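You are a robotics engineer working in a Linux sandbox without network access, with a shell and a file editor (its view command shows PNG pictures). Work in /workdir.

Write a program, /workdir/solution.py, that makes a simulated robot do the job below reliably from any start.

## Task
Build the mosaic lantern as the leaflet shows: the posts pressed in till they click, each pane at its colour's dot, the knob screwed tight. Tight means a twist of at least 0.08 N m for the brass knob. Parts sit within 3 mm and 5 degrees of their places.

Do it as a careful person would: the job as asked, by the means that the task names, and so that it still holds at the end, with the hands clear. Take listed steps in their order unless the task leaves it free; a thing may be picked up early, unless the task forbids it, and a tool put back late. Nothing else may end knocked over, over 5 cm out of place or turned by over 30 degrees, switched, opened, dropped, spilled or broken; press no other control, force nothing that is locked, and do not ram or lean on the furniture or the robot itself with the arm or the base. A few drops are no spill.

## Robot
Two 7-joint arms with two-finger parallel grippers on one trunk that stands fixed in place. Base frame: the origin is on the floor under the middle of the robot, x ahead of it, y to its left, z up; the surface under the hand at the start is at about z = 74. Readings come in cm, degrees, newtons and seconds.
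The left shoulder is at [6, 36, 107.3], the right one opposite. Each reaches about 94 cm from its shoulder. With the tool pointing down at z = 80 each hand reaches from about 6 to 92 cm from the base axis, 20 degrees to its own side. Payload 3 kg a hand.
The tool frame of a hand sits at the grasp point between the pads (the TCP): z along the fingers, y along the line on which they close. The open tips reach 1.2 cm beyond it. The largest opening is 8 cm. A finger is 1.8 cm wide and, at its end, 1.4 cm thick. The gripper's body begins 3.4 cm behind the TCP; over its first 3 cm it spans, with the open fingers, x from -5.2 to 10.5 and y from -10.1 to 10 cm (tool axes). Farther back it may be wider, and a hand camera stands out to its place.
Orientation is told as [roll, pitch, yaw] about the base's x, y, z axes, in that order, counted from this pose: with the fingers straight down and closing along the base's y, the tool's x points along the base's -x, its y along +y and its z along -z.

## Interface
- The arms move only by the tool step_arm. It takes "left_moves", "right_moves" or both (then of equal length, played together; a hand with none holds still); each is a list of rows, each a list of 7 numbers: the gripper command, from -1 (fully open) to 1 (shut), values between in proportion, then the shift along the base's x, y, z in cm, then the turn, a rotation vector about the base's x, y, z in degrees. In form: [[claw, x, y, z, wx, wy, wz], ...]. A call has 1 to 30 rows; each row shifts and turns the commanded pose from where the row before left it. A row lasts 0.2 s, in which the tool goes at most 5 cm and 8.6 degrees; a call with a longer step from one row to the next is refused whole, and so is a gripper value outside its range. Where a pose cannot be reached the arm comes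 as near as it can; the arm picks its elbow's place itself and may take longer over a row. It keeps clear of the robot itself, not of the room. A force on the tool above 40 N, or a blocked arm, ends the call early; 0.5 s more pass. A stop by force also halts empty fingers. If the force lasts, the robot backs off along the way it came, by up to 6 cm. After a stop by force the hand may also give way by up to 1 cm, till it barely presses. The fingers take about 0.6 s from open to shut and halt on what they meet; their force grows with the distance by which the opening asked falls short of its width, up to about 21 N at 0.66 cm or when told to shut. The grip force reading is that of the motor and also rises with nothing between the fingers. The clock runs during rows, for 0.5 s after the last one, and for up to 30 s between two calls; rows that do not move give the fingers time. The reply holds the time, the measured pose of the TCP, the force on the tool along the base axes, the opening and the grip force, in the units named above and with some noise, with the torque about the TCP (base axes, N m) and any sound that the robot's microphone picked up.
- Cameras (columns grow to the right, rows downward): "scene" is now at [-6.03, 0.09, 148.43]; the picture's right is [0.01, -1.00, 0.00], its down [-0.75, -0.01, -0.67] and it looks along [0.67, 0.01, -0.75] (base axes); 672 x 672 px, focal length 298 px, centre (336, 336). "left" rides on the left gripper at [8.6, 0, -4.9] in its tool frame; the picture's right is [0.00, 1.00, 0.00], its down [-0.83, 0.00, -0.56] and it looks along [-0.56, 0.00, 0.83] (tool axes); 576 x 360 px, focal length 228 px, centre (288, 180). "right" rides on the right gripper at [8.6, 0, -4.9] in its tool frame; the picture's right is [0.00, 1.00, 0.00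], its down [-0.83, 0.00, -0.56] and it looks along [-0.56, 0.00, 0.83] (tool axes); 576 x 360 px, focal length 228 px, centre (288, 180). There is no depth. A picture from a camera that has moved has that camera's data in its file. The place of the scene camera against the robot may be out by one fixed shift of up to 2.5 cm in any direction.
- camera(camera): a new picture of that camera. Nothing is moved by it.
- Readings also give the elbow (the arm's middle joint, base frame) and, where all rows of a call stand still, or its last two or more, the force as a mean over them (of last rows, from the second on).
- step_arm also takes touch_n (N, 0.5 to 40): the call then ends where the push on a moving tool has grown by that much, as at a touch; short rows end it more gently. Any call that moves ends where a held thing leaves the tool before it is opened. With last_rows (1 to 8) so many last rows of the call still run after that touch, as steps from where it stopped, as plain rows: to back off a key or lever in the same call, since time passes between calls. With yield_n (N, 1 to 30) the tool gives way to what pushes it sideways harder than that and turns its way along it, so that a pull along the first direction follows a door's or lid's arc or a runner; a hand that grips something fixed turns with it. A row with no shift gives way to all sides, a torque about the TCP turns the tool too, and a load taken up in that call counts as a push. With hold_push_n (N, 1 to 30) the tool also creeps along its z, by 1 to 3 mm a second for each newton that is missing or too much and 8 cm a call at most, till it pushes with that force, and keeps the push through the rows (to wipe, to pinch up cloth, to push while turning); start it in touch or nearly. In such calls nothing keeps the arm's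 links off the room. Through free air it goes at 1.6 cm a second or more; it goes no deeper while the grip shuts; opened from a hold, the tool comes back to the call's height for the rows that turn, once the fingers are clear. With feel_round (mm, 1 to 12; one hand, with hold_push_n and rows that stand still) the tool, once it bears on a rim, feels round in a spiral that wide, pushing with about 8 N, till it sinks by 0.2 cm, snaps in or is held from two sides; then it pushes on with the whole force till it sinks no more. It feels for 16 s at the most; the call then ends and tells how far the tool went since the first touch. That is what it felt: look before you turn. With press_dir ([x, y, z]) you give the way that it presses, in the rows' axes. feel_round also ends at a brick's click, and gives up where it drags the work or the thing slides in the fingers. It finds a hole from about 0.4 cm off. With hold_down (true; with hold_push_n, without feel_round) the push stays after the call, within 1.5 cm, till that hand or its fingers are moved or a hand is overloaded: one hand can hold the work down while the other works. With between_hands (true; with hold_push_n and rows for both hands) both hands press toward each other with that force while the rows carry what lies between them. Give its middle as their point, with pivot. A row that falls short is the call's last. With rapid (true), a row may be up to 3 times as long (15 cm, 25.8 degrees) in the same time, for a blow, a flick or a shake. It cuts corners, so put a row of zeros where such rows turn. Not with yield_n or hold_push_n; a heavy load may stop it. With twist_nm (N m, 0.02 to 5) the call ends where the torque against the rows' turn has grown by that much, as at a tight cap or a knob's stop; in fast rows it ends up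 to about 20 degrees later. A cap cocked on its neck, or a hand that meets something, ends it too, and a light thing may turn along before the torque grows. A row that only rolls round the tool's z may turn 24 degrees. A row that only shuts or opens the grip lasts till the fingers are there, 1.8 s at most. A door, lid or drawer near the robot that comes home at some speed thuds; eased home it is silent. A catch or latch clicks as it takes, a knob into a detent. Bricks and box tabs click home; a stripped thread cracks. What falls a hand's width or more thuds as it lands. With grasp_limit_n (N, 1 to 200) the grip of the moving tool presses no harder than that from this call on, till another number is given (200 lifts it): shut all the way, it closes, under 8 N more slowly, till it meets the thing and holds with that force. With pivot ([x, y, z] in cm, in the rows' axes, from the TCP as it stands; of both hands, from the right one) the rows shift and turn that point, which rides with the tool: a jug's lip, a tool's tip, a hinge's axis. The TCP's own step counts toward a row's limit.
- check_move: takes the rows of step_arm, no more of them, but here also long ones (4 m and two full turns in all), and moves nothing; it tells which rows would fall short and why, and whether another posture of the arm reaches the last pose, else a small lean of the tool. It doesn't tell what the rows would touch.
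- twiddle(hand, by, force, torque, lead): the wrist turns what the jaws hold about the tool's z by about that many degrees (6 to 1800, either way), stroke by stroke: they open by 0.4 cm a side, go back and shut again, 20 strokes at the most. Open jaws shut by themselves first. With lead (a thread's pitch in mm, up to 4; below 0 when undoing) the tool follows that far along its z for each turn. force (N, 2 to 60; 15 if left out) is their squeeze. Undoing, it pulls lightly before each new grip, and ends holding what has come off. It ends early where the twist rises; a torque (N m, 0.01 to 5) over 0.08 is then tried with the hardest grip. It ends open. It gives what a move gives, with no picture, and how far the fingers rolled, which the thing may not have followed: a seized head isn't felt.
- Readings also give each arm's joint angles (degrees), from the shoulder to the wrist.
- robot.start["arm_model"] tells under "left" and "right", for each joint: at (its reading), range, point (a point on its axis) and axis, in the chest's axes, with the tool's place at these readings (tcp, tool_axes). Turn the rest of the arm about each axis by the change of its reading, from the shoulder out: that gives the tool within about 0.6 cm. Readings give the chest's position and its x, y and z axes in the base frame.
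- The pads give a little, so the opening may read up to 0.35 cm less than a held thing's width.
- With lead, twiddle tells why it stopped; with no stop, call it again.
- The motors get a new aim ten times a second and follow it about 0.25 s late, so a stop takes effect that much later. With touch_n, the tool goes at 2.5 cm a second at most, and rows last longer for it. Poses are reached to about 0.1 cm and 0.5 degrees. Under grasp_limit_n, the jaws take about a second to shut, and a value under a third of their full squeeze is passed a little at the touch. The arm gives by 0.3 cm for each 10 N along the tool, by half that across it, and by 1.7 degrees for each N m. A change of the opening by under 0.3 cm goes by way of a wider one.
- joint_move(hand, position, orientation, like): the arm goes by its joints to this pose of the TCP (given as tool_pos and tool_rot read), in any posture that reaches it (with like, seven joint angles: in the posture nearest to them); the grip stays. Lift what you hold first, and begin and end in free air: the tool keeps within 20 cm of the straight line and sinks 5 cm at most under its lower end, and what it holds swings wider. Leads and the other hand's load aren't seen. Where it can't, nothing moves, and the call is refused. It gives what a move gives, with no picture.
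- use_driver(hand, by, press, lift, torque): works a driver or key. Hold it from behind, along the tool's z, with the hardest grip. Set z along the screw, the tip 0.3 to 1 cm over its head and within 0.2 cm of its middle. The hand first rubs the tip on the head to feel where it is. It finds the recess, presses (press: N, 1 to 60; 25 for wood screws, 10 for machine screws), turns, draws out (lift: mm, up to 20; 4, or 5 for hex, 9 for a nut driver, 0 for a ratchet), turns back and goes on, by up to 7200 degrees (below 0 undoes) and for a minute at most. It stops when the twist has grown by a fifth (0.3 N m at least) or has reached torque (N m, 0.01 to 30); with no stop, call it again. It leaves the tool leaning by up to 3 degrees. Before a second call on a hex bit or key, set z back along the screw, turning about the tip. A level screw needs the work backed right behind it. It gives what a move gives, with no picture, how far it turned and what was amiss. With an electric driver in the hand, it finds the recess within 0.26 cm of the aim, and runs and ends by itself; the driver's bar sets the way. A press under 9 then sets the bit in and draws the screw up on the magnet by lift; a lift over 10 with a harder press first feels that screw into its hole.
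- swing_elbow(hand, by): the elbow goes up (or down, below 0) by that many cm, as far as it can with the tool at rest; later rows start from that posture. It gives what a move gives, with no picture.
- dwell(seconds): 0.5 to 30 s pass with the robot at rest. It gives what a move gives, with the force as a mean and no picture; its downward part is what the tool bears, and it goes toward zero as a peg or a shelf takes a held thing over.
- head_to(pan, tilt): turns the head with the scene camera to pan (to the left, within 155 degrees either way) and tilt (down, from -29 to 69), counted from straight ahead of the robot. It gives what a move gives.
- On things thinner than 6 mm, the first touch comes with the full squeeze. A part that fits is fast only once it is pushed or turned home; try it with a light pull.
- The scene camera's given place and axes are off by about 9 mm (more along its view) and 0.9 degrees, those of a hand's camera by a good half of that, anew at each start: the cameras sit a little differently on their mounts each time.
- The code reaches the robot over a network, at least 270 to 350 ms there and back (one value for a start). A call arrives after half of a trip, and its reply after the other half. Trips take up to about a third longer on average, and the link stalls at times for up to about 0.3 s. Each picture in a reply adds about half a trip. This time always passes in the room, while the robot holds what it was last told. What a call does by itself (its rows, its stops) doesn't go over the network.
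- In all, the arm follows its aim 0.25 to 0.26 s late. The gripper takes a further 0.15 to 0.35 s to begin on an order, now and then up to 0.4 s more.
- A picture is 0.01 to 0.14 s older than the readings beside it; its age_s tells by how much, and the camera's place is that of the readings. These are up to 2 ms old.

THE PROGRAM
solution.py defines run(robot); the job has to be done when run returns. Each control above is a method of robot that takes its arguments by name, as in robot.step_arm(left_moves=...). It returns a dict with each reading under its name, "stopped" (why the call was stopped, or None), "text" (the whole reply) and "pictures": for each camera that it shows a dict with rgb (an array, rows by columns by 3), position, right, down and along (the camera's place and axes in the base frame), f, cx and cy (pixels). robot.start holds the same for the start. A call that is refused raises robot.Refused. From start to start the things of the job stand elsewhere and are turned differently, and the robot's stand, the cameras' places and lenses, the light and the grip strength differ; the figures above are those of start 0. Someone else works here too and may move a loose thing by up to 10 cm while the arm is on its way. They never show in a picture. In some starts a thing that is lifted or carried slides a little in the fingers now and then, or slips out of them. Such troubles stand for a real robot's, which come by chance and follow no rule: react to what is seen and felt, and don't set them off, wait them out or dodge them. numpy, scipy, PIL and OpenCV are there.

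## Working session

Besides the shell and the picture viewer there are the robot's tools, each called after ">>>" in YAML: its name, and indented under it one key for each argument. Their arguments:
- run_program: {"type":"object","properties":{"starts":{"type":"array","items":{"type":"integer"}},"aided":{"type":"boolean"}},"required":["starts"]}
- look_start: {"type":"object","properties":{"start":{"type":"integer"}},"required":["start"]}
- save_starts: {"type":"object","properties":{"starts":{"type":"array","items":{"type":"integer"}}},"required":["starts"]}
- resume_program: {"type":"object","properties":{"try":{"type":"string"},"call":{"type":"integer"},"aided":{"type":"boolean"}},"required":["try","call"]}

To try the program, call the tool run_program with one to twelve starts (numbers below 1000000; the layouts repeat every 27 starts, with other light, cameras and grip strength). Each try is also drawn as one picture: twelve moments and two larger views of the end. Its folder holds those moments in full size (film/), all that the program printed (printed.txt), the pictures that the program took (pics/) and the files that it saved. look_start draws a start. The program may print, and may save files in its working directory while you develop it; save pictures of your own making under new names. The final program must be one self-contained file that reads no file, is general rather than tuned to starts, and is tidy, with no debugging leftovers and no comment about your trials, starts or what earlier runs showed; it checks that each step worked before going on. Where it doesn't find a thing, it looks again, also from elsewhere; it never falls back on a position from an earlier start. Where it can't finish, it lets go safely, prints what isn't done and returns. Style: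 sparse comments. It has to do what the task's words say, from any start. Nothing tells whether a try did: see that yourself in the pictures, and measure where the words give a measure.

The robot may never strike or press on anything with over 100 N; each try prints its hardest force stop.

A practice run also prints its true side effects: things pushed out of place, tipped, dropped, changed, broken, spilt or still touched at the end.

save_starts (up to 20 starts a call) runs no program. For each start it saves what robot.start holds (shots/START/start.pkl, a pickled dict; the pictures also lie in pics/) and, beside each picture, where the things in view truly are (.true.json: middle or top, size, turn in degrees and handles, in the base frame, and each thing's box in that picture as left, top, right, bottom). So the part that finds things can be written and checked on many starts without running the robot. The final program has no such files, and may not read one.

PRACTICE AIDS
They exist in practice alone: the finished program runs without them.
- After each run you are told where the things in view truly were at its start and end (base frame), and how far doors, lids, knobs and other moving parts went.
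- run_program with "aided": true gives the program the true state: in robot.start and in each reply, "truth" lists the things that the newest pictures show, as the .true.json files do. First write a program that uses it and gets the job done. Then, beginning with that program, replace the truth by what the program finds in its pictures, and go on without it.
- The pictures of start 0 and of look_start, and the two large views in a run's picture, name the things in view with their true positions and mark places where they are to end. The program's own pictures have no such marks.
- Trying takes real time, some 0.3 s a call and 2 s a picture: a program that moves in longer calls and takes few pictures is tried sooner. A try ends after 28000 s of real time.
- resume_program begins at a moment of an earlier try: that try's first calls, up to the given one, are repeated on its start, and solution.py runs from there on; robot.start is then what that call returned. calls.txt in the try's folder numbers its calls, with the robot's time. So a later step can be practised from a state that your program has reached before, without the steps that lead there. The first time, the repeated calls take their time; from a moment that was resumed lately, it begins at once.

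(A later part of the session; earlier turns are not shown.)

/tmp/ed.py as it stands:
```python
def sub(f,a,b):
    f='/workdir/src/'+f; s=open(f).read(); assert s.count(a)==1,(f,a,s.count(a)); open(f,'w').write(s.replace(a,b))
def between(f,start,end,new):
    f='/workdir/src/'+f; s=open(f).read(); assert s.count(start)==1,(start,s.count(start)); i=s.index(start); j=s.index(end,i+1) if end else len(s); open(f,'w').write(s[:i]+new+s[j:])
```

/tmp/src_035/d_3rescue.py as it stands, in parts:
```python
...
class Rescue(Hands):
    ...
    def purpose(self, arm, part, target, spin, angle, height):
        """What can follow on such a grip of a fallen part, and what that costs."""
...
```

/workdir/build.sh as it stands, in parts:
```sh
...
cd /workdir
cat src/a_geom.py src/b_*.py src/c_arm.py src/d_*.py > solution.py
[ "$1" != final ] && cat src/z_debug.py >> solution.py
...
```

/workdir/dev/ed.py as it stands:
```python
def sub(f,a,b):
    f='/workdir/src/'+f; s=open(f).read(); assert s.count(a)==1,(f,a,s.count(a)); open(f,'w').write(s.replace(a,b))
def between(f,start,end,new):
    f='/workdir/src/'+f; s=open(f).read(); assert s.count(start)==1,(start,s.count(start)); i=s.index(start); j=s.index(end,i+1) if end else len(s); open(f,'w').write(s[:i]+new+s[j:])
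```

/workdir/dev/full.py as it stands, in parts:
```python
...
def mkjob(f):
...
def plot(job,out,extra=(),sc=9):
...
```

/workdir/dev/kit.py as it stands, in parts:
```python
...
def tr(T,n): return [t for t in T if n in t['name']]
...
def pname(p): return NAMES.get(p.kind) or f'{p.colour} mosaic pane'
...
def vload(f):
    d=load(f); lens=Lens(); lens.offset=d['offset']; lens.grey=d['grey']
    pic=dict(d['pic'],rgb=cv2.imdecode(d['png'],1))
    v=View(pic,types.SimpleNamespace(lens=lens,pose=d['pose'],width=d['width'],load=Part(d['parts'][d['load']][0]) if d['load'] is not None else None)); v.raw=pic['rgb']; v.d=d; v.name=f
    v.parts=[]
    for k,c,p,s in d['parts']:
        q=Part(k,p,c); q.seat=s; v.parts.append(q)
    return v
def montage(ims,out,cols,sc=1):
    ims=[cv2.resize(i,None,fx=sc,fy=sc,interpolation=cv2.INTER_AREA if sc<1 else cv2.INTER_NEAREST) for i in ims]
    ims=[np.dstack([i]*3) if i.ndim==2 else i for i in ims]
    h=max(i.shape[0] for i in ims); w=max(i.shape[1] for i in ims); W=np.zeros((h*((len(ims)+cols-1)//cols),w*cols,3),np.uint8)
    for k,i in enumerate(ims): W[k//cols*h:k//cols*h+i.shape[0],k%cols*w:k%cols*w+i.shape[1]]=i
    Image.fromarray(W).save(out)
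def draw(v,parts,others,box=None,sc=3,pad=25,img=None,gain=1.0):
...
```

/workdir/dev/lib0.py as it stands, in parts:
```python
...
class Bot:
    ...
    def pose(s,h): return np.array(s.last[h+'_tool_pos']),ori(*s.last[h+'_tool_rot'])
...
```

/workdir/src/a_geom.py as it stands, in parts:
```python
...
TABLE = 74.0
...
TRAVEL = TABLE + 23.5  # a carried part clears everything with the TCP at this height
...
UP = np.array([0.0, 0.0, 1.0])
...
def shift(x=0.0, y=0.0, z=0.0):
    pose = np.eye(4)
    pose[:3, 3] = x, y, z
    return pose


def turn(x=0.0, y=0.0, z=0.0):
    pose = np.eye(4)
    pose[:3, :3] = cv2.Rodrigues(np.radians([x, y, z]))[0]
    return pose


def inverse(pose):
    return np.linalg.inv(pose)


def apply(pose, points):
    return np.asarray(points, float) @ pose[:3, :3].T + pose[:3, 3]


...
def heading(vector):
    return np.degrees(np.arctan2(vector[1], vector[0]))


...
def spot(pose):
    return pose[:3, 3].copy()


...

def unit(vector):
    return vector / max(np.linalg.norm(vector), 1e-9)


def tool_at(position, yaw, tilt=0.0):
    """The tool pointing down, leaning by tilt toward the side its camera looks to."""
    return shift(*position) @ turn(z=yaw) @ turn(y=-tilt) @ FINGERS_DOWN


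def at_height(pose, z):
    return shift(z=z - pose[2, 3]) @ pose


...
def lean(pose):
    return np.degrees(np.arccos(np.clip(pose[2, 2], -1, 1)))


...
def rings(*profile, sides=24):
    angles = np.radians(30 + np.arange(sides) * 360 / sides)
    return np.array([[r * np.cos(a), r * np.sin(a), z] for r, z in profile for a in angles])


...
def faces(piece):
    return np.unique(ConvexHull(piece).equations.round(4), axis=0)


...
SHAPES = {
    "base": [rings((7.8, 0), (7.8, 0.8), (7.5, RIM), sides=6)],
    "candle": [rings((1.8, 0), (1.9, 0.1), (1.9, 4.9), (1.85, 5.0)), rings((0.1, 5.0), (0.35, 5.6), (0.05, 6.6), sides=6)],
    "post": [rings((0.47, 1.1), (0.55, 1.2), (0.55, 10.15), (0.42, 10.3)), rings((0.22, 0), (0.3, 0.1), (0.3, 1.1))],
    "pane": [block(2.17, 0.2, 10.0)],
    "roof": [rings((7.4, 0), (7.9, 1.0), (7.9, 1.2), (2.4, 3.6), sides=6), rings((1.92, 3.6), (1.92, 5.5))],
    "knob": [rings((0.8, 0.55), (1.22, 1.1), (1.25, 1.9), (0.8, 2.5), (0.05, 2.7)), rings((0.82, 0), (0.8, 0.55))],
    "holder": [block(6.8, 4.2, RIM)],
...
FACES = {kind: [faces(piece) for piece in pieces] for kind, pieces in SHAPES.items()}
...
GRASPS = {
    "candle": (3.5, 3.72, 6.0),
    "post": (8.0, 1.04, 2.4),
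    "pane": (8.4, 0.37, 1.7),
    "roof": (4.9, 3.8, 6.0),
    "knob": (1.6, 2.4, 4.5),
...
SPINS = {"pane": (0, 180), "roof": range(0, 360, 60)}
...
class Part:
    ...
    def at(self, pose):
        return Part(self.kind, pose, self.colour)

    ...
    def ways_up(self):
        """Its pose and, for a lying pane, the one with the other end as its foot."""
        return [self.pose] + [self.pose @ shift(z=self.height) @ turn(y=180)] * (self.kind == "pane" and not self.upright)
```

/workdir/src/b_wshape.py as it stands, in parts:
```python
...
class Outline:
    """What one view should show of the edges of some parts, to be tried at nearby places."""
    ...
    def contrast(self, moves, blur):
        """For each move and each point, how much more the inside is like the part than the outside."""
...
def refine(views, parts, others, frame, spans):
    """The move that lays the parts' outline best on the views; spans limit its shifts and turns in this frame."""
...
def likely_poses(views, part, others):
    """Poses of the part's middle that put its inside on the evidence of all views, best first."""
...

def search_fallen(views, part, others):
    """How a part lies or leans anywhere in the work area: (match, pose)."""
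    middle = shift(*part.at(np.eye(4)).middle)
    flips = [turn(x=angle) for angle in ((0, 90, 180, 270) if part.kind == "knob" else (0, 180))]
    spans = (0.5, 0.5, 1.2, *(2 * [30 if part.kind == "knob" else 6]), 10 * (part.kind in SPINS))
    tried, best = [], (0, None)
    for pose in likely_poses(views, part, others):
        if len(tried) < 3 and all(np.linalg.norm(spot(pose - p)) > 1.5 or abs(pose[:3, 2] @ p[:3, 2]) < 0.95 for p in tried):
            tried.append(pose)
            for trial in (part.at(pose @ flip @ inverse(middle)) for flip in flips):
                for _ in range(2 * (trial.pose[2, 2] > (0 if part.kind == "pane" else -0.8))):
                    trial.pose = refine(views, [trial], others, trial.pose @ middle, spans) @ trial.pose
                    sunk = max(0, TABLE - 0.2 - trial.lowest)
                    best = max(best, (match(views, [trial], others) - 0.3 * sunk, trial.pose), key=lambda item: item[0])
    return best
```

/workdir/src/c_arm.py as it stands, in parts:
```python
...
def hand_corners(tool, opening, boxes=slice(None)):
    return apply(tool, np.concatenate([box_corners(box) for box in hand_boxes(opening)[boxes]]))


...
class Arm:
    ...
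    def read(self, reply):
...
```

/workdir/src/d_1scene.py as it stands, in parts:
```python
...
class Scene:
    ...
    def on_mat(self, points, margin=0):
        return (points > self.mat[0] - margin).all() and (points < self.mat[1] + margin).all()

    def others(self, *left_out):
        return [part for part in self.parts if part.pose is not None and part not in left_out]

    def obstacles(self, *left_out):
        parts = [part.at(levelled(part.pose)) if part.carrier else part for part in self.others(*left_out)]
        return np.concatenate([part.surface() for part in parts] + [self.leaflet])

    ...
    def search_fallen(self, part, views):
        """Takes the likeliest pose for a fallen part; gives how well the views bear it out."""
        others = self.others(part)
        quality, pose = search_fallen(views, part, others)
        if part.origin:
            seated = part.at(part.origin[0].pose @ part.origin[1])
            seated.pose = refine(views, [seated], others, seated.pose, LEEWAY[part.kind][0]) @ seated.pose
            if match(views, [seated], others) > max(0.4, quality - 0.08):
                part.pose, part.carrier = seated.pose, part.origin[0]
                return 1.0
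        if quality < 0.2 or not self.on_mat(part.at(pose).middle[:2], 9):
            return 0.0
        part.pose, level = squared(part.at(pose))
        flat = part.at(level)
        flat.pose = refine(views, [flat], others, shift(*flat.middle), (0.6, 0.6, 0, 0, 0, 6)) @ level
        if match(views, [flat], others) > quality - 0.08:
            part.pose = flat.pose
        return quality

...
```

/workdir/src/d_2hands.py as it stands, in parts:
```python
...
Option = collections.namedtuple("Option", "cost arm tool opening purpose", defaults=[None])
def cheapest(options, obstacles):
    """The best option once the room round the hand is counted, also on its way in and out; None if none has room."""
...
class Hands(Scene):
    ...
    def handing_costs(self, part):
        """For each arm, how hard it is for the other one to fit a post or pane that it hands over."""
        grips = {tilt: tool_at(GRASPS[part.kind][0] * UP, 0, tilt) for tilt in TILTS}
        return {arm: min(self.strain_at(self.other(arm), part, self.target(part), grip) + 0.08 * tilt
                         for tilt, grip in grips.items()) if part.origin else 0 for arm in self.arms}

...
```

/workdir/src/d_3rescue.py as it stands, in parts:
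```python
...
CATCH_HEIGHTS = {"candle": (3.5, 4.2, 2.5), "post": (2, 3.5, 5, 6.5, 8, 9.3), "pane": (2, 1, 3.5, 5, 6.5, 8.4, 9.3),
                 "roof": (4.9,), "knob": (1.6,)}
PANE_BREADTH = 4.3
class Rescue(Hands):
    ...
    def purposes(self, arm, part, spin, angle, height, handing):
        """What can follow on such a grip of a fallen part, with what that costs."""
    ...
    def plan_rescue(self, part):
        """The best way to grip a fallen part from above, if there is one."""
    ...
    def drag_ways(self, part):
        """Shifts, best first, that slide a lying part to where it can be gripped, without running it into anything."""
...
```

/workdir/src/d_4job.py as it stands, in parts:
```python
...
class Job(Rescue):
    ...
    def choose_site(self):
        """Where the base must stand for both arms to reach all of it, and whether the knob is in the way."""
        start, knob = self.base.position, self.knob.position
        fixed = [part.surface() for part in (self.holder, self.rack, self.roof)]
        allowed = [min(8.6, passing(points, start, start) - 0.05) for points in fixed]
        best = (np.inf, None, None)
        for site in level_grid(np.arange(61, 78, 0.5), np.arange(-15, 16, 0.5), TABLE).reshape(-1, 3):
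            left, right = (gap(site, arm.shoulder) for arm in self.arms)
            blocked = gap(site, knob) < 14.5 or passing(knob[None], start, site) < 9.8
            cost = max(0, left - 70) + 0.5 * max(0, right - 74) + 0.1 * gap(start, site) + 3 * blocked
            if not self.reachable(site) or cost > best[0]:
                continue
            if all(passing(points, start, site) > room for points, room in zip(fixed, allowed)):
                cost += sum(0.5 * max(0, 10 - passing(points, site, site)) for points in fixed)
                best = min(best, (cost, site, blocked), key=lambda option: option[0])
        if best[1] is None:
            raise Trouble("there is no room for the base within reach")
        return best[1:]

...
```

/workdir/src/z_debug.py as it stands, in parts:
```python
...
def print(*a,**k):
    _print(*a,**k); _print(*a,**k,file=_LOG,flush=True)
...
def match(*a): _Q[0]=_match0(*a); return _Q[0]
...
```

View /tmp/k.png

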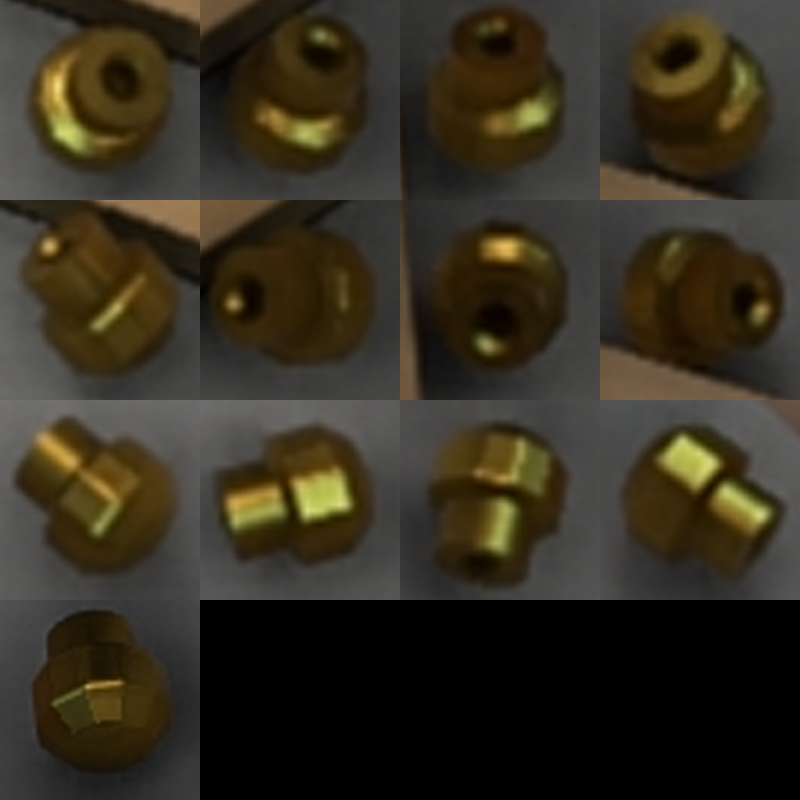

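```bash
cd /workdir; cat > /tmp/k.py <<'E'
exec(open('/workdir/dev/kit.py').read())
from scipy.optimize import minimize
sets=[]
def setshape(p):
    rn,zn,r0,r1,z1,z2,r3,z3=p
    SHAPES['knob']=[rings((r0,zn),(r1,z1),(r1,z2),(r3,z3),(0.2,2.7)),rings((rn,0),(rn,zn))]
    FACES['knob']=[faces(x) for x in SHAPES['knob']]
p=np.array([0.8,1.1,0.9,1.23,1.3,2.1,0.8,2.5]); setshape(p)
for ns in ((90,91,92,93),(98,99,100,101),(102,103,104,105,106)):
    vs=[vload(glob.glob(f'runs/038_start53/v{n:03d}_*')[0]) for n in ns]
    t=tr(vs[0].d['truth'],'knob')[0]; others=[q for q in vs[0].parts if q.kind!='knob']
    best=(0,None)
    for yaw in range(0,360,20):
        k=Part('knob',shift(*t['centre'])@turn(z=yaw)@turn(y=t['tilt'])@shift(z=-1.35))
        k.pose=refine(vs,[k],others,shift(*k.middle),(0.3,0.3,0.3,0,0,12))@k.pose
        best=max(best,(match(vs,[k],others),k),key=lambda i:i[0])
    print(best[0],best[1].middle,heading(best[1].pose[:3,2])); sets.append((vs,best[1],others))
def score(p):
    setshape(p); tot=0
    for vs,k,o in sets:
        os_=[Outline(v,[k],o,200) for v in vs]; I=np.eye(4)[None]
        tot+=np.nanmean(np.hstack([x.contrast(I,1) for x in os_]))
    return -tot/len(sets)
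for it in range(3):
    r=minimize(score,p,method='Powell',bounds=[(0.6,1),(0.7,1.4),(0.6,1.25),(1.1,1.35),(1.1,1.7),(1.7,2.3),(0.5,1.1),(2.3,2.68)],options=dict(xtol=0.01,maxiter=3)); p=r.x; print(p,r.fun); setshape(p)
    for vs,k,o in sets:
        k.pose=refine(vs,[k],o,k.pose@shift(z=1.35),(0.2,0.2,0.2,6,6,0))@k.pose; print(match(vs,[k],o),k.middle,lean(k.pose))
ims=[cv2.resize(draw(v,[k],o,box=(50,50) if i<4 else (90,90),sc=4),(200,200)) for vs,k,o in sets for i,v in enumerate(vs)]
montage(ims,'/tmp/k.png',4)
E
python /tmp/k.py
```

```text
0.7758975598201933 [59.033 10.147 75.483] 108.0
0.7652602820580708 [58.725 11.816 75.37 ] -80.62293800000002
0.7290340594057018 [56.7   20.162 75.251] -78.67460000000003
[0.695 1.11  0.918 1.121 1.251 2.034 0.675 2.494] -0.8442071679469186
0.7859200403715173 [59.158 10.106 75.541] 164.8536693212275
0.7611602331019197 [58.645 11.806 75.159] 133.98752542440738
0.8047105565422871 [56.633 20.132 75.352] 88.31472572789465
[0.67  0.868 0.743 1.118 1.34  2.113 0.665 2.494] -0.7941336790343252
0.7701945955936725 [59.228 10.158 75.435] 161.20335379242775
0.7575388203314202 [58.654 11.75  75.382] 127.47844422523652
0.789219148104658 [56.634 20.146 75.438] 83.80942476606403
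[0.668 0.874 0.731 1.111 1.242 2.075 0.729 2.45 ] -0.7745713243194672
0.7897976065546738 [59.194 10.131 75.481] 162.84340657988977
0.7699148573373493 [58.643 11.85  75.289] 133.33920137621982
0.8037581069994781 [56.639 20.143 75.4  ] 88.12419964341777
```

View /tmp/k.png

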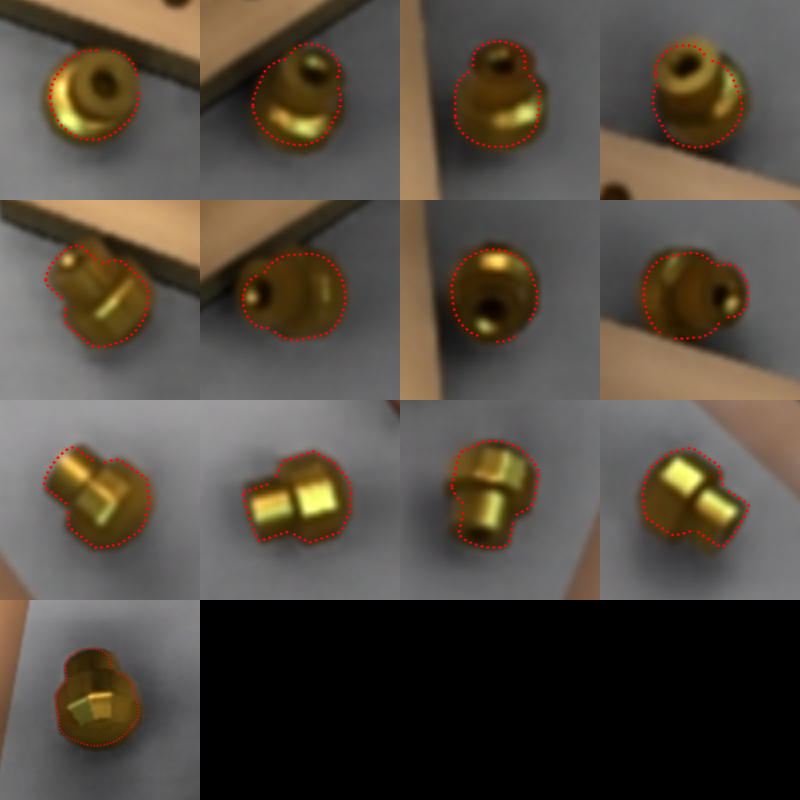

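```bash
cd /workdir; cp -r src /tmp/src_038; cat > /tmp/e.py <<'E'
exec(open('/workdir/dev/ed.py').read())
sub('a_geom.py','''[rings((0.8, 0.55), (1.22, 1.1), (1.25, 1.9), (0.8, 2.5), (0.05, 2.7)), rings((0.82, 0), (0.8, 0.55))]''',
 '''[rings((0.9, 1.1), (1.22, 1.3), (1.22, 2.05), (0.75, 2.5), (0.2, 2.7)), rings((0.76, 0), (0.76, 1.1))]''')
between('b_wshape.py','def search_fallen(',None,'''def search_fallen(views, part, others):
    """How a part lies or leans anywhere in the work area: (match, pose)."""
    middle = shift(*part.at(np.eye(4)).middle)
    flips = Rotation.create_group("I")[::2].as_rotvec(degrees=True) if part.kind == "knob" else ((0, 0, 0), (180, 0, 0))
    spans = (0.5, 0.5, 1.2, *(2 * [20 if part.kind == "knob" else 6]), 10 * (part.kind in SPINS))

    def improved(pose):
        pose = refine(views, [part.at(pose)], others, pose @ middle, spans) @ pose
        return match(views, [part.at(pose)], others) - 0.3 * max(0, TABLE - 0.2 - part.at(pose).lowest), pose

    tried, found = [], []
    for pose in likely_poses(views, part, others):
        apart = [np.linalg.norm(spot(pose - p)) > 1.5 or part.kind != "knob" and abs(pose[:3, 2] @ p[:3, 2]) < 0.95 for p in tried]
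        if len(tried) < 3 and all(apart):
            tried.append(pose)
            trials = [pose @ turn(*flip) @ inverse(middle) for flip in flips]
            found += [improved(trial) for trial in trials if part.kind != "pane" or trial[2, 2] >= 0]
    found.sort(key=lambda item: -item[0])
    return max(found + [improved(pose) for _, pose in found[:5]], key=lambda item: item[0])
''')
E
python /tmp/e.py; cat > /tmp/k.py <<'E'
exec(open('/workdir/dev/full.py').read())
for run,ns in (('038_start53',(86,87,88,89)),('038_start53',(90,91,92,93)),('038_start53',(94,95,96,97)),('038_start53',(102,103,104,105)),('038_start55',(111,112,113,114)),('038_start53',(112,113)),('038_start53',(112,113,118,119,124,125))):
    fs=[glob.glob(f'runs/{run}/v{n:03d}_*')[0] for n in ns]; vs=[vload(f) for f in fs]; job=mkjob(fs[0])
    t=tr(vs[0].d['truth'],'knob')[0]; t0=time.time()
    q,pose=search_fallen(vs,job.knob,job.others(job.knob)); k=job.knob.at(pose)
    print(ns,f'{q:.2f}',k.middle,round(lean(pose)),t['centre'],t['tilt'],round(time.time()-t0,1),'s',end=' ')
    q=job.search_fallen(job.knob,vs); print('->',round(q,2),round(lean(job.knob.pose)),job.mat[0],job.mat[1])
E
python /tmp/k.py
```

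```text
(86, 87, 88, 89) 0.76 [59.039 10.196 75.36 ] 163 [59.1, 10.2, 75.3] 162 10.4 s -> 0.76 163 [ 54.5  -37.95] [87.6  28.17]
(90, 91, 92, 93) 0.81 [59.032 10.148 75.505] 163 [59.0, 10.2, 75.3] 162 6.5 s -> 0.81 163 [ 54.5  -37.95] [87.6  28.17]
(94, 95, 96, 97) 0.79 [58.756 11.842 75.365] 133 [58.7, 11.8, 75.3] 131 5.4 s -> 0.79 133 [ 54.5  -37.95] [87.6  28.17]
(102, 103, 104, 105) 0.74 [56.725 20.11  75.192] 100 [56.7, 20.1, 75.2] 90 5.9 s -> 0.74 90 [ 54.5  -37.95] [87.6  28.17]
(111, 112, 113, 114) 0.80 [ 68.915 -13.134  75.269] 3 [68.9, -13.1, 75.3] 0 5.8 s -> 0.8 0 [ 54.5   -35.626] [87.876 35.22 ]
(112, 113) 0.83 [55.68  46.096 75.048] 79 [55.7, 46.1, 75.3] 90 6.9 s -> 0.0 0 [ 54.5  -37.95] [87.6  28.17]
(112, 113, 118, 119, 124, 125) 0.44 [65.025 46.742 75.038] 87 [55.7, 46.1, 75.3] 90 7.6 s -> 0.0 0 [ 54.5  -37.95] [87.6  28.17]
```

```bash
cd /workdir; cat > /tmp/e.py <<'E'
exec(open('/workdir/dev/ed.py').read())
sub('d_1scene.py',"if quality < 0.2 or not self.on_mat(part.at(pose).middle[:2], 9):","if quality < (0.2 if self.on_mat(part.at(pose).middle[:2], 9) else 0.6):")
E
python /tmp/e.py; cat > /tmp/k.py <<'E'
exec(open('/workdir/dev/full.py').read())
ims=[]
for run,ns in (('038_start53',(90,91,92,93)),('038_start53',(94,95,96,97)),('038_start53',(102,103,104,105))):
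    fs=[glob.glob(f'runs/{run}/v{n:03d}_*')[0] for n in ns]; vs=[vload(f) for f in fs]; job=mkjob(fs[0])
    job.search_fallen(job.knob,vs); p=job.plan_rescue(job.knob); print(p and (p.cost,p.arm.hand,p.purpose[0],180-lean(p.tool)))
    ims.append(plot(job,None,[(hand_corners(p.tool,p.opening,slice(4,5)),(255,0,0))] if p else [])[100:450,200:800])
montage(ims+[cv2.resize(vs[0].raw,(560,350))],'/tmp/k.png',2)
E
python /tmp/k.py
```

```text
(np.float64(19.845359511918286), 'left', 'put down', np.float64(34.26928286432212))
None
(np.float64(4.877361794021356), 'right', 'put down', np.float64(20.00000000000003))
```

View /tmp/k.png

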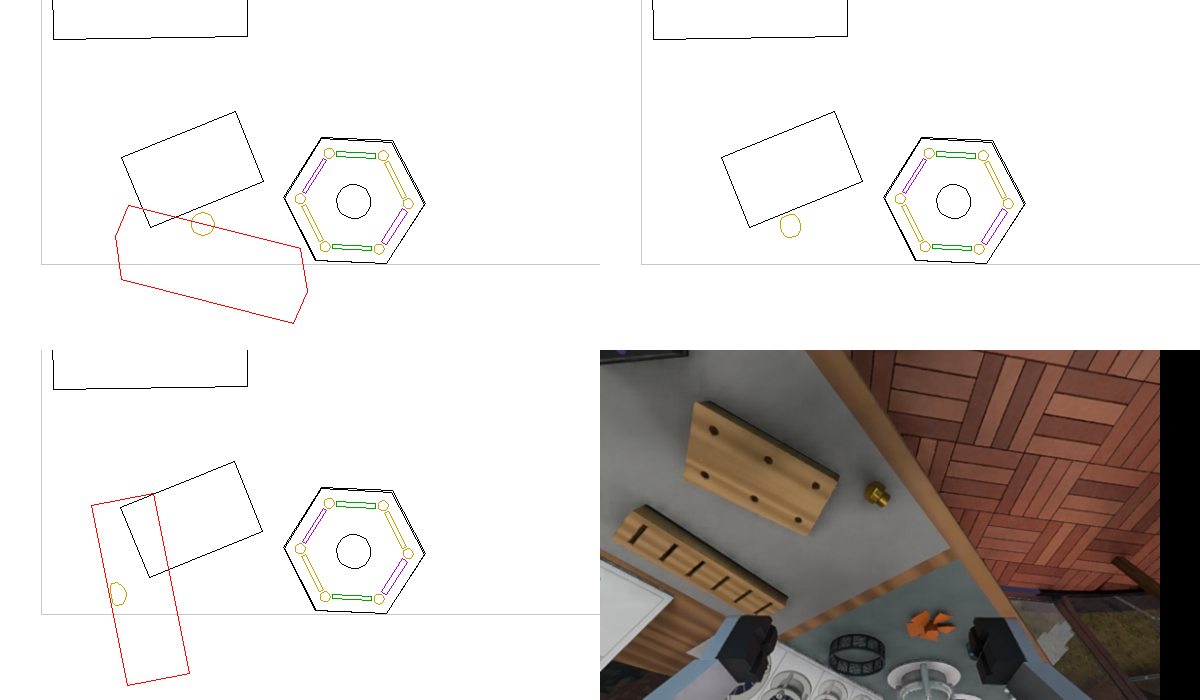

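```bash
cd /workdir; cat runs/038_start55/printed.txt | tail -22; grep -n "out of reach\|cannot be reached" runs/038_start55/log.txt | cut -c1-420 | head; cat runs/038_start48/printed.txt | tail -42
```

```text
   located 277.2 post [71.9 -7.  75.7] lean 104 in None
   plan post 9.3 right hand over slant 24 at [-1.1  0.   3.7]
   shown 323.1 post q0.82 [3.7  0.   1.71] ERR [-0.01 -0.03 -0.18] tilt 0.3/0
   DROP 592.7 green pane row 5 at [81. 27. 98.]
Trouble: the green pane slipped out of the fingers
   located 640.8 green pane [82.  28.5 79. ] lean 37 in None
   located 715.1 green pane [82.  28.4 78.8] lean 51 in None
   plan green pane 9.9 left hand over slant 30 at [0.  0.  3.5]
Trouble: the green pane cannot be gripped
   located 754.3 green pane [81.8 27.9 78.3] lean 44 in None
Trouble: the purple pane cannot be got at
   located 780.3 purple pane [82.9 24.6 79.4] lean 5 in rack
   located 804.4 green pane [82.  28.4 78.9] lean 52 in None
   plan green pane 9.6 left hand over slant 29 at [0.  0.  3.5]
Trouble: the green pane cannot be gripped
   located 878.2 green pane [82.  28.6 78.9] lean 51 in None
   plan green pane 7.8 left hand over slant 39 at [0.  0.  3.5]
   shown 918.4 green pane q0.82 [ 3.45  0.02 -0.26] ERR [-0.04  0.08 -0.07] tilt 0.7/0
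   DROP 1116.0 knob row 12 at [ 69. -14.  98.]
Trouble: the knob slipped out of the fingers
   located 1161.8 knob [ 68.9 -13.1  75.4] lean 0 in None
The lantern is built.
431:724.0 l _play<travel<rescue p[82.97, 30.9, 97.45] r[2.2, 10.7, -44.6] F[-0.1, 0.2, -0.3] M T[0.0, 0.0, 0.0] w5.64 j4 30.7 j7 -49.3 left hand out of reach, approached as far as the arm can: row 12 (row 12: the arm is stretched; short by 0.2 cm and 7.0 degrees)
433:727.5 l _play<rescue p[82.8, 30.71, 86.96] r[2.6, 12.1, -30.8] F[0.1, -0.4, 0.6] M T[-0.05, -0.01, 0.03] w5.64 j4 25.3 j7 -33.4 left hand out of reach, approached as far as the arm can: row 3 (row 3: joint 1 at its end (1 is at the shoulder); short by 0.5 cm and 7.0 degrees)
434:728.6 l _play<settle<rescue p[82.72, 30.59, 86.89] r[3.0, 12.4, -29.7] F[0.1, -0.4, 0.2] M T[0.0, 0.04, 0.01] w5.64 j4 25.6 j7 -32.3 left hand out of reach, approached as far as the arm can: row 1 (row 1: joint 1 at its end (1 is at the shoulder); short by 0.2 cm and 6.0 degrees)
435:729.8 l _play<settle<rescue p[82.63, 30.54, 86.84] r[2.9, 12.4, -28.2] F[0.7, -0.5, -0.3] M T[-0.01, -0.01, -0.01] w5.64 j4 27.1 j7 -31.4 left hand out of reach, approached as far as the arm can: row 1 (row 1: joint 1 at its end (1 is at the shoulder); short by 0.2 cm and 5.0 degrees)
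436:730.9 l _play<settle<rescue p[82.55, 30.51, 86.73] r[3.4, 12.6, -26.4] F[0.3, 0.0, -0.3] M T[0.03, 0.0, 0.0] w5.64 j4 27.1 j7 -29.6 left hand out of reach, approached as far as the arm can: row 1 (row 1: joint 1 at its end (1 is at the shoulder); short by 0.3 cm and 5.0 degrees)
437:732.0 l _play<settle<rescue p[82.4, 30.49, 86.68] r[3.4, 12.6, -24.6] F[-0.2, 0.5, 0.2] M T[-0.04, -0.01, 0.03] w5.64 j4 26.1 j7 -27.5 left hand out of reach, approached as far as the arm can: row 1 (row 1: joint 1 at its end (1 is at the shoulder); short by 0.3 cm and 5.0 degrees)
438:733.1 l _play<settle<rescue p[82.34, 30.44, 86.58] r[3.3, 12.7, -23.8] F[-0.4, 0.2, 0.2] M T[0.01, -0.02, 0.01] w5.64 j4 27.6 j7 -26.9 left hand out of reach, approached as far as the arm can: row 1 (row 1: joint 1 at its end (1 is at the shoulder); short by 0.2 cm and 6.0 degrees)
439:734.2 l _play<settle<rescue p[82.23, 30.49, 86.51] r[3.4, 12.8, -22.3] F[-1.3, 0.5, -0.1] M T[-0.01, -0.01, 0.03] w5.64 j4 26.8 j7 -25.3 left hand out of reach, approached as far as the arm can: row 1 (row 1: joint 1 at its end (1 is at the shoulder); short by 0.2 cm and 5.0 degrees)
440:735.2 l _play<rescue p[82.15, 30.35, 86.54] r[3.3, 13.0, -21.8] F[0.5, -0.7, -0.1] M T[-0.02, -0.02, -0.04] w5.64 j4 25.8 j7 -24.4 left hand out of reach, approached as far as the arm can: row 1 (row 1: joint 1 at its end (1 is at the shoulder); short by 0.2 cm and 3.0 degrees)
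442:737.6 l _play<settle<rescue p[81.99, 30.32, 86.43] r[3.7, 13.0, -18.2] F[0.1, 0.2, 0.0] M T[0.06, 0.03, 0.02] w5.64 j4 24.2 j7 -20.4 left hand out of reach, approached as far as the arm can: row 1 (row 1: joint 1 at its end (1 is at the shoulder); short by 0.4 cm and 4.0 degrees)
   DROP 100.3 candle row 4 at [76.  3. 98.]
Trouble: the candle slipped out of the fingers
   located 129.2 candle [74.3  3.  78.3] lean 0 in None
   DROP 210.3 post row 13 at [74.  1. 98.]
Trouble: the post slipped out of the fingers
   located 259.7 post [77.4 -5.1 74.6] lean 90 in None
   plan post 4.4 right hand over slant 0 at [-0.8  0.   2. ]
   shown 300.8 post q0.72 [ 2.11 -0.07  0.77] ERR [ 0.01 -0.1  -0.1 ] tilt 0.2/0
   DROP 549.5 yellow pane row 6 at [83. 26. 98.]
Trouble: the yellow pane slipped out of the fingers
   located 599.4 yellow pane [83.5 26.5 80.7] lean 0 in None
   plan yellow pane 2.8 left keep slant 10 at [-0.  -0.   8.4]
Trouble: the yellow pane cannot be gripped
   located 648.1 yellow pane [83.5 26.8 80.8] lean 0 in None
   plan yellow pane 3.0 left keep slant 10 at [ 0.  -0.   8.4]
Trouble: the yellow pane cannot be gripped
   located 696.3 yellow pane [83.5 27.1 80.8] lean 0 in None
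   plan yellow pane 3.1 left keep slant 10 at [-0.  -0.   8.4]
Trouble: the yellow pane cannot be gripped
   located 744.8 yellow pane [83.5 27.4 80.8] lean 0 in None
   plan yellow pane 3.2 left keep slant 10 at [-0.   0.   8.4]
Trouble: the yellow pane cannot be gripped
   located 795.1 yellow pane [83.4 27.5 80.8] lean 0 in None
   plan yellow pane 2.1 left keep slant 10 at [ 0.  -0.   8.4]
Trouble: the yellow pane cannot be gripped
   located 841.7 yellow pane [82.9 29.7 80.4] lean 23 in None
   plan yellow pane 4.9 left keep slant 23 at [-0.  -0.   9.3]
   shown 887.2 yellow pane q0.60 [0.   0.04 9.2 ] ERR [-0.08  0.03  0.02] tilt 0.3/0
   search 948.3 rack True [85.9 29.9 74. ] 
   search 969.0 rack True [85.9 29.8 74. ] 
Trouble: the yellow pane is not where it was seen
   located 1001.9 yellow pane [86.4 24.3 79.3] lean 0 in None
   plan yellow pane 3.2 left keep slant 20 at [0.  0.  8.4]
   shown 1047.5 yellow pane q0.63 [ 2.94 -0.01  7.8 ] ERR [-0.09 -0.01 -0.01] tilt 0.7/0
   held 1134.3 green pane True q0.88 [-0.   -0.04 -2.34] ERR [-0.11  0.01 -0.34] tilt 0.2/0
The lantern is built.
```

```bash
cd /workdir; cat > /tmp/e.py <<'E'
exec(open('/workdir/dev/ed.py').read())
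between('d_3rescue.py','    def plan_rescue(','    def drag_ways(','''    def plan_rescue(self, part):
        """The best way to grip a fallen part, and nothing else, from above; None if there is none."""
        spins, handing, options = range(0, 360, 90 if part.kind == "pane" else 15), self.handing_costs(part), []
        near = self.obstacles(part)
        near = near[np.linalg.norm(near - part.middle, axis=1) < 7]
        for pose, spin, angle in itertools.product(part.ways_up(), spins, range(-180, 180, 10)):
            slant = 180 - lean(pose @ tool_at((0, 0, 0), spin, angle))
            opening = 1.4 + (PANE_BREADTH if part.kind == "pane" and spin % 180 else GRASPS[part.kind][1])
            for arm, height in itertools.product(self.arms, CATCH_HEIGHTS[part.kind] if slant < 42 else ()):
                centred = pose @ tool_at(height * UP, spin, angle)
                cost, purpose = min(self.purposes(arm, part, spin, angle, height, handing))
                cost += max(map(arm.strain, (centred, at_height(centred @ shift(z=-9), TRAVEL))))
                cost += 0.04 * slant + 3 * abs(centred[2, 1])
                for aside, back in itertools.product((0, -0.55, 0.55), (0, 0.4, 0.83, 1.13)) if cost < np.inf else ():
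                    tool = centred @ shift(aside, 0, -back)
                    caught = (np.abs(apply(inverse(tool), near)) < (1.0, opening / 2, 1.1)).all(axis=1).any()
                    if not caught and hand_corners(tool, opening, slice(2))[:, 2].min() > TABLE + 0.1:
                        options.append(Option(cost + 2 * abs(aside) + 1.5 * back, arm, tool, opening, (purpose, pose)))
        return cheapest(options, self.obstacles())

''')
E
python /tmp/e.py; grep -n "PIC\|fallen\|plan" runs/038_start48/log.txt | sed -n '/fallen 5[0-9][0-9]/,/fallen 8[0-9][0-9]/p' | head -50; grep -n "PIC\|fallen\|plan" runs/038_start55/log.txt | sed -n '/fallen 6[0-9][0-9]/,/fallen 87[0-9]/p' | head -70
```

```text
329:   fallen 572.1 yellow pane q0.62 n4 [83.4 26.5 80.7] in None ERR [ 0.02 -0.06 -0.1 ] tilt 0.0/5
332:   PIC 55 circle
334:   PIC 56 circle
336:   PIC 57 circle
338:   PIC 58 circle
341:   fallen 599.4 yellow pane q0.66 n4 [83.5 26.5 80.7] in None ERR [-0.01  0.02 -0.08] tilt 0.0/5
343:   plan yellow pane 2.8 left keep slant 10 at [-0.  -0.   8.4]
344:   plan yellow pane 2.8 left keep slant 10 at [-0.  -0.   8.4]
356:   PIC 59 circle
358:   PIC 60 circle
360:   PIC 61 circle
362:   PIC 62 circle
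365:   fallen 648.1 yellow pane q0.68 n4 [83.5 26.8 80.8] in None ERR [-0.09  0.12  0.  ] tilt 0.0/0
367:   plan yellow pane 3.0 left keep slant 10 at [ 0.  -0.   8.4]
368:   plan yellow pane 3.0 left keep slant 10 at [ 0.  -0.   8.4]
379:   PIC 63 circle
381:   PIC 64 circle
383:   PIC 65 circle
385:   PIC 66 circle
388:   fallen 696.3 yellow pane q0.69 n4 [83.5 27.1 80.8] in None ERR [-0.12  0.08  0.  ] tilt 0.0/0
390:   plan yellow pane 3.1 left keep slant 10 at [-0.  -0.   8.4]
391:   plan yellow pane 3.1 left keep slant 10 at [-0.  -0.   8.4]
403:   PIC 67 circle
405:   PIC 68 circle
407:   PIC 69 circle
409:   PIC 70 circle
412:   fallen 744.8 yellow pane q0.67 n4 [83.5 27.4 80.8] in None ERR [-0.09  0.04  0.  ] tilt 0.0/0
414:   plan yellow pane 3.2 left keep slant 10 at [-0.   0.   8.4]
415:   plan yellow pane 3.2 left keep slant 10 at [-0.   0.   8.4]
428:   PIC 71 circle
430:   PIC 72 circle
432:   PIC 73 circle
434:   PIC 74 circle
437:   fallen 795.1 yellow pane q0.65 n4 [83.4 27.5 80.8] in None ERR [-0.15  0.09  0.  ] tilt 0.0/0
439:   plan yellow pane 2.1 left keep slant 10 at [ 0.  -0.   8.4]
440:   plan yellow pane 2.1 left keep slant 10 at [ 0.  -0.   8.4]
451:   PIC 75 circle
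453:   PIC 76 circle
455:   PIC 77 circle
457:   PIC 78 circle
460:   fallen 841.7 yellow pane q0.67 n4 [82.9 29.7 80.4] in None ERR [-0.09  0.02 -0.1 ] tilt 22.7/23
370:   fallen 615.8 green pane q0.85 n4 [82.  28.6 78.9] in None ERR [ 0.06 -0.   -0.06] tilt 51.2/52
373:   PIC 57 circle
375:   PIC 58 circle
377:   PIC 59 circle
379:   PIC 60 circle
382:   fallen 640.8 green pane q0.49 n4 [82.  28.5 79. ] in None ERR [ 0.05  0.03 -0.01] tilt 37.1/52
384:   plan green pane None
387:   PIC 61 reach_for
389:   PIC 62 reach_for
401:   PIC 63 inspect
417:   PIC 64 circle
419:   PIC 65 circle
421:   PIC 66 circle
423:   PIC 67 circle
426:   fallen 715.1 green pane q0.72 n4 [82.  28.4 78.8] in None ERR [ 0.15  0.05 -0.21] tilt 50.8/52
428:   plan green pane 9.9 left hand over slant 30 at [0.  0.  3.5]
429:   plan green pane 9.9 left hand over slant 30 at [0.  0.  3.5]
450:   PIC 68 circle
452:   PIC 69 circle
454:   PIC 70 circle
456:   PIC 71 circle
459:   fallen 754.3 green pane q0.58 n4 [81.8 27.9 78.3] in None ERR [ 0.03  0.7  -0.71] tilt 44.3/52
461:   plan green pane None
465:   PIC 72 circle
467:   PIC 73 circle
469:   PIC 74 circle
471:   PIC 75 circle
474:   fallen 780.3 purple pane q1.00 n4 [82.9 24.6 79.4] in rack ERR [-0.05  0.02 -0.02] tilt 5.4/5
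478:   PIC 76 circle
480:   PIC 77 circle
482:   PIC 78 circle
484:   PIC 79 circle
487:   fallen 804.4 green pane q0.79 n4 [82.  28.4 78.9] in None ERR [ 0.15  0.03 -0.14] tilt 51.7/52
489:   plan green pane 9.6 left hand over slant 29 at [0.  0.  3.5]
490:   plan green pane 9.6 left hand over slant 29 at [0.  0.  3.5]
511:   PIC 80 circle
513:   PIC 81 circle
515:   PIC 82 circle
517:   PIC 83 circle
520:   fallen 844.8 green pane q0.41 n4 [82.1 28.1 78.5] in None ERR [-0.05  0.53 -0.49] tilt 39.0/52
523:   PIC 84 overview
525:   PIC 85 overview
526:   fallen 858.0 green pane q0.45 n2 [84.4 27.1 78.3] in None ERR [-2.36  1.55 -0.69] tilt 62.4/52
529:   PIC 86 circle
531:   PIC 87 circle
533:   PIC 88 circle
535:   PIC 89 circle
537:   fallen 878.2 green pane q0.85 n6 [82.  28.6 78.9] in None ERR [ 0.03  0.02 -0.1 ] tilt 50.9/52
```

```bash
cd /workdir; cat > dev/t_fall2.py <<'E'
# re-evaluates all saved circle sets: t_fall2.py part nparts
exec(open('/workdir/dev/full.py').read())
import re
sets=[]
for log in sorted(glob.glob('runs/03[578]_*/log.txt')):
    last=0
    for l in open(log):
        m=re.match(r'   PIC (\d+) (\w+)',l)
        if m: last=int(m[1]); tag=m[2]
        m=re.match(r'   fallen \S+ (.*?) q(\S+) n4 ',l)
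        if m and tag=='circle': sets.append((os.path.dirname(log),last,m[1],float(m[2])))
a,b=map(int,sys.argv[1:3])
for run,last,name,q0 in sets[a::b]:
    fs=[glob.glob(f'{run}/v{n:03d}_*')[0] for n in range(last-3,last+1)]; vs=[vload(f) for f in fs]
    try: job=mkjob(fs[0])
    except Exception as e: continue
    c=[p for p in job.parts if str(p)==name and not p.carrier]
    if not c: continue
    part=c[0]; t0=time.time(); q,pose=search_fallen(vs,part,job.others(part)); k=part.at(pose)
    ts=[t for v in vs for t in v.d['truth'] or [] if t['name']==pname(part)]
    if not ts: continue
    t=min(ts,key=lambda t:np.linalg.norm(t['centre']-k.middle)); e=np.linalg.norm(t['centre']-k.middle); da=abs(lean(pose)-t['tilt'])
    if part.kind=='pane': da=min(da,abs(180-lean(pose)-t['tilt']))
    print(run[5:],last,name.replace(' ','_'),q0,f'{q:.2f} {e:.2f} {da:.0f} {t["tilt"]} {time.time()-t0:.1f}',flush=True)
E
export OMP_NUM_THREADS=1; (timeout 560 python dev/t_fall2.py 0 2 > /tmp/f0.txt &  timeout 560 python dev/t_fall2.py 1 2 > /tmp/f1.txt; wait); cat /tmp/f0.txt /tmp/f1.txt | sort > /tmp/fA.txt; wc -l /tmp/fA.txt; awk '($6>0.4||$7>6)' /tmp/fA.txt
```

```text
138 /tmp/fA.txt
035_start24 123 roof 0.72 0.73 1.55 0 8 6.6
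035_start24 127 roof 0.73 0.74 1.53 0 8 8.5
035_start25 76 purple_pane 0.8 0.23 0.55 6 90 1.8
035_start25 80 purple_pane 0.82 0.84 0.55 7 90 2.4
035_start26 19 candle 0.83 0.83 0.80 0 0 3.0
035_start26 57 yellow_pane 0.34 0.34 1.93 2 90 3.8
035_start27 19 candle 0.82 0.82 0.76 2 0 2.8
035_start27 23 candle 0.8 0.80 0.83 0 0 2.1
035_start28 106 yellow_pane 0.5 0.50 1.45 1 90 3.1
035_start28 114 yellow_pane 0.5 0.50 1.16 0 90 3.3
035_start28 122 yellow_pane 0.49 0.49 1.09 1 90 3.4
035_start28 142 yellow_pane 0.5 0.50 1.20 2 90 3.1
035_start28 72 yellow_pane 0.5 0.50 1.14 1 90 3.0
035_start28 86 yellow_pane 0.47 0.47 1.13 2 90 3.3
037_start44 70 roof 0.82 0.82 1.50 0 0 9.6
038_start48 20 candle 0.78 0.78 0.82 1 0 2.6
038_start49 20 candle 0.73 0.73 0.79 4 90 3.3
038_start49 24 candle 0.75 0.75 0.86 0 90 3.0
038_start49 28 candle 0.83 0.83 0.79 0 0 2.4
038_start50 22 candle 0.8 0.80 0.81 0 0 1.1
038_start51 89 knob 0.0 0.00 91.61 81 132 6.6
038_start52 20 candle 0.85 0.85 0.86 0 90 3.3
038_start53 105 knob 0.62 0.74 0.03 10 90 5.8
038_start53 111 knob 0.0 0.57 9.22 41 90 5.0
038_start54 20 candle 0.77 0.77 0.76 180 0 2.1
038_start55 60 green_pane 0.49 0.50 0.13 16 52 2.4
038_start55 71 green_pane 0.58 0.69 0.93 4 52 2.8
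038_start55 79 green_pane 0.79 0.49 0.16 15 52 2.9
038_start55 83 green_pane 0.41 0.44 0.56 8 52 2.7
```

```bash
cd /workdir; cat > /tmp/e.py <<'E'
exec(open('/workdir/dev/ed.py').read())
sub('b_wshape.py','''for trial in trials if part.kind != "pane" or trial[2, 2] >= 0]
    found.sort(key=lambda item: -item[0])
    return max(found + [improved(pose) for _, pose in found[:5]], key=lambda item: item[0])
''','''for trial in trials if trial[2, 2] >= {"pane": 0, "knob": -1}.get(part.kind, -0.8)]
    for kept in (5, 3, 2, 1):
        found = [max(old, improved(old[1]), key=first) for old in sorted(found, key=first)[-kept:]]
    return found[0]
''')
sub('b_wshape.py','if len(tried) < 3 and all(apart):','if len(tried) < (3 if part.kind == "knob" else 5) and all(apart):')
sub('b_wshape.py','abs(pose[:3, 2] @ p[:3, 2]) < 0.95','abs(pose[:3, 2] @ p[:3, 2]) < 0.98')
sub('a_geom.py','''def unit(vector):''','''def first(item):
    return item[0]


def unit(vector):''')
E
python /tmp/e.py; sed -i 's/key=lambda item: item\[0\]/key=first/; s/key=lambda option: option\[0\]/key=first/' src/*.py; grep -n "first" src/*.py | cut -c1-150
export OMP_NUM_THREADS=1; (timeout 560 python dev/t_fall2.py 0 2 > /tmp/f0.txt &  timeout 560 python dev/t_fall2.py 1 2 > /tmp/f1.txt; wait); cat /tmp/f0.txt /tmp/f1.txt | sort > /tmp/fB.txt; wc -l /tmp/fB.txt; grep -v "candle\|roof" /tmp/fB.txt| awk '($6>0.4||$7>6)' ;  grep "candle\|roof" /tmp/fB.txt| awk '($7>6)'
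```

```text
src/a_geom.py:87:def first(item):
src/a_geom.py:191:# Places of the knob in the roof's frame: where it first bears, and screwed down.
src/b_vision.py:45:    first = np.where(slopes < 0, crossings, 0).max(axis=1)
src/b_vision.py:46:    return first < np.where(slopes >= 0, crossings, reach).min(axis=1).clip(None, reach)
src/b_wshape.py:137:            best = max(best, (match(views, moved(parts, pose), others), pose), key=first)
src/b_wshape.py:157:    The first layer holds for points above the holders' tops, the second for points that these can hide."""
src/b_wshape.py:165:    """Poses of the part's middle that put its inside on the evidence of all views, best first."""
src/b_wshape.py:211:        found = [max(old, improved(old[1]), key=first) for old in sorted(found, key=first)[-kept:]]
src/c_arm.py:5:    """Lower and upper corners of boxes round the hand, in the tool's frame; the fingertips come first."""
src/c_arm.py:95:        for first in range(0, len(rows), 30):
src/c_arm.py:96:            moves = [[claw, *map(float, row)] for row in rows[first:first + 30]]
src/d_2hands.py:5:# How far above its seat a part first meets the rim of what takes it.
src/d_2hands.py:105:        """Poses turned like this one, best first, that show the base's dots and the load's foot against the mat."""
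src/d_2hands.py:264:        """Lowers the load's foot past the rim and presses it home; False if it bears on something first."""
src/d_2hands.py:307:        return min(ranked, key=first)[1]
src/d_3rescue.py:69:        """Shifts, best first, that slide a lying part to where it can be gripped, without running it into anything."""
src/d_3rescue.py:79:        for rank, way in sorted(ranked, key=first)[:12]:
src/d_3rescue.py:84:        return [way for _, way in sorted(checked, key=first)]
src/d_4job.py:30:                best = min(best, (cost, site, blocked), key=first)
src/d_4job.py:149:        """The leaflet's order; a fallen part comes first, unless others must be taken out of the way."""
138 /tmp/fB.txt
035_start25 76 purple_pane 0.8 0.90 0.97 9 90 5.4
035_start25 80 purple_pane 0.82 0.86 0.81 10 90 5.6
035_start26 57 yellow_pane 0.34 0.40 1.57 2 90 9.9
035_start28 142 yellow_pane 0.5 0.50 1.19 1 90 8.1
035_start28 72 yellow_pane 0.5 0.50 1.40 1 90 7.2
038_start51 89 knob 0.0 0.00 91.61 81 132 7.2
038_start53 105 knob 0.62 0.74 0.03 10 90 6.7
038_start53 111 knob 0.0 0.57 9.22 41 90 5.9
038_start55 71 green_pane 0.58 0.69 0.93 4 52 6.8
```

```bash
cd /workdir; sed -i 's/key=first/key=rating/g; s/^def first(item):/def rating(item):/' src/*.py; cat dev/t_held2.py; cat dev/t_find.py | head -40
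```

```text
exec(open('/workdir/dev/kit.py').read())
kind=sys.argv[1]; rng=np.random.default_rng(0); E=[]
for f in sorted(glob.glob('runs/023*/v*_inspect.pkl')+glob.glob('runs/035*/v*_inspect.pkl')):
    d=load(f)
    if d['load'] is None or d['parts'][d['load']][0]!=kind or not d['truth']: continue
    v=vload(f); part=v.parts[d['load']]; s=Scene(); s.parts=v.parts
    ts=[t for t in d['truth'] if t['name']==pname(part)]
    if not ts: continue
    t=min(ts,key=lambda t:np.linalg.norm(t['centre']-part.middle)); z=t['centre'][2]-t['size'][2]/2
    if np.linalg.norm(t['centre']-part.middle)>4: continue
    p0=part.pose.copy(); row=[]
    for up in (0,1.2,2.6):
        part.pose=shift(z=(z-p0[2,3]+up) if up else 0)@p0
        arm=types.SimpleNamespace(load=part,pose=v.tool,hold=None)
        ok=s.see_held(arm,v); row.append(part.position[2]-z if ok else np.nan)
    E.append(row)
    if not (np.abs(row)<.45).all(): print(f,np.round(row,2),'slide',round(p0[2,3]-z,2))
E=np.array(E); print(len(E),np.nanmean(E,0),np.nanstd(E,0))
exec(open('/workdir/dev/kit.py').read())
def sets():
    for run in sorted(glob.glob('runs/01[58]_*')+glob.glob('runs/02*')):
        F=sorted(glob.glob(run+'/v00[12]_overview.pkl'))
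        if len(F)<2 or run[5:8] in('016','017'): continue
        V=[vload(f) for f in F]; T=list({(t['name'],tuple(t['centre'])):t for v in V for t in v.d['truth'] or []}.values())
        for v in V:
            later=[d for d in map(load,sorted(glob.glob(run+'/v0[12]*.pkl'))[::-1]) if d['hand']==v.d['hand']]; v.lens.offset=later[0]['offset']
        if T: yield run,V,T
    for s in range(int(sys.argv[1])):
        V=startviews(s)
        if len(V)==2: yield s,V,starttruth(s)
for name,V,T in sets():
    t0=time.time(); out=[]; known=[Part('base',tpose(tr(T,'lantern base')[0]))]
    for kind,n,yaws in(('holder','brass post',range(0,180,10)),('rack','mosaic pane',range(0,180,6)),('roof','lantern roof',range(0,60,10)),('candle','candle',[0]),('knob','brass knob',[0])):
        G=[Part(kind,np.eye(4))]+[Part('post',h) for h in HOLDER_HOLES if kind=='holder']+[Part('pane',h) for h in RACK_SLOTS if kind=='rack']
        q,pose=search(V,G,known,yaws); ts=tr(T,n)
        if pose is None or not ts: out.append(f'{kind} NONE/{len(ts)}'); continue
        known+=moved(G,pose); e=gap(np.mean([t['centre'] for t in ts],0),spot(pose))
        out.append(f'{kind} {q:.2f} {e:.1f}'+('!!' if e>1 else ''))
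    print(name,*out,f'{time.time()-t0:.0f}s',sep=' | ',flush=True)
```

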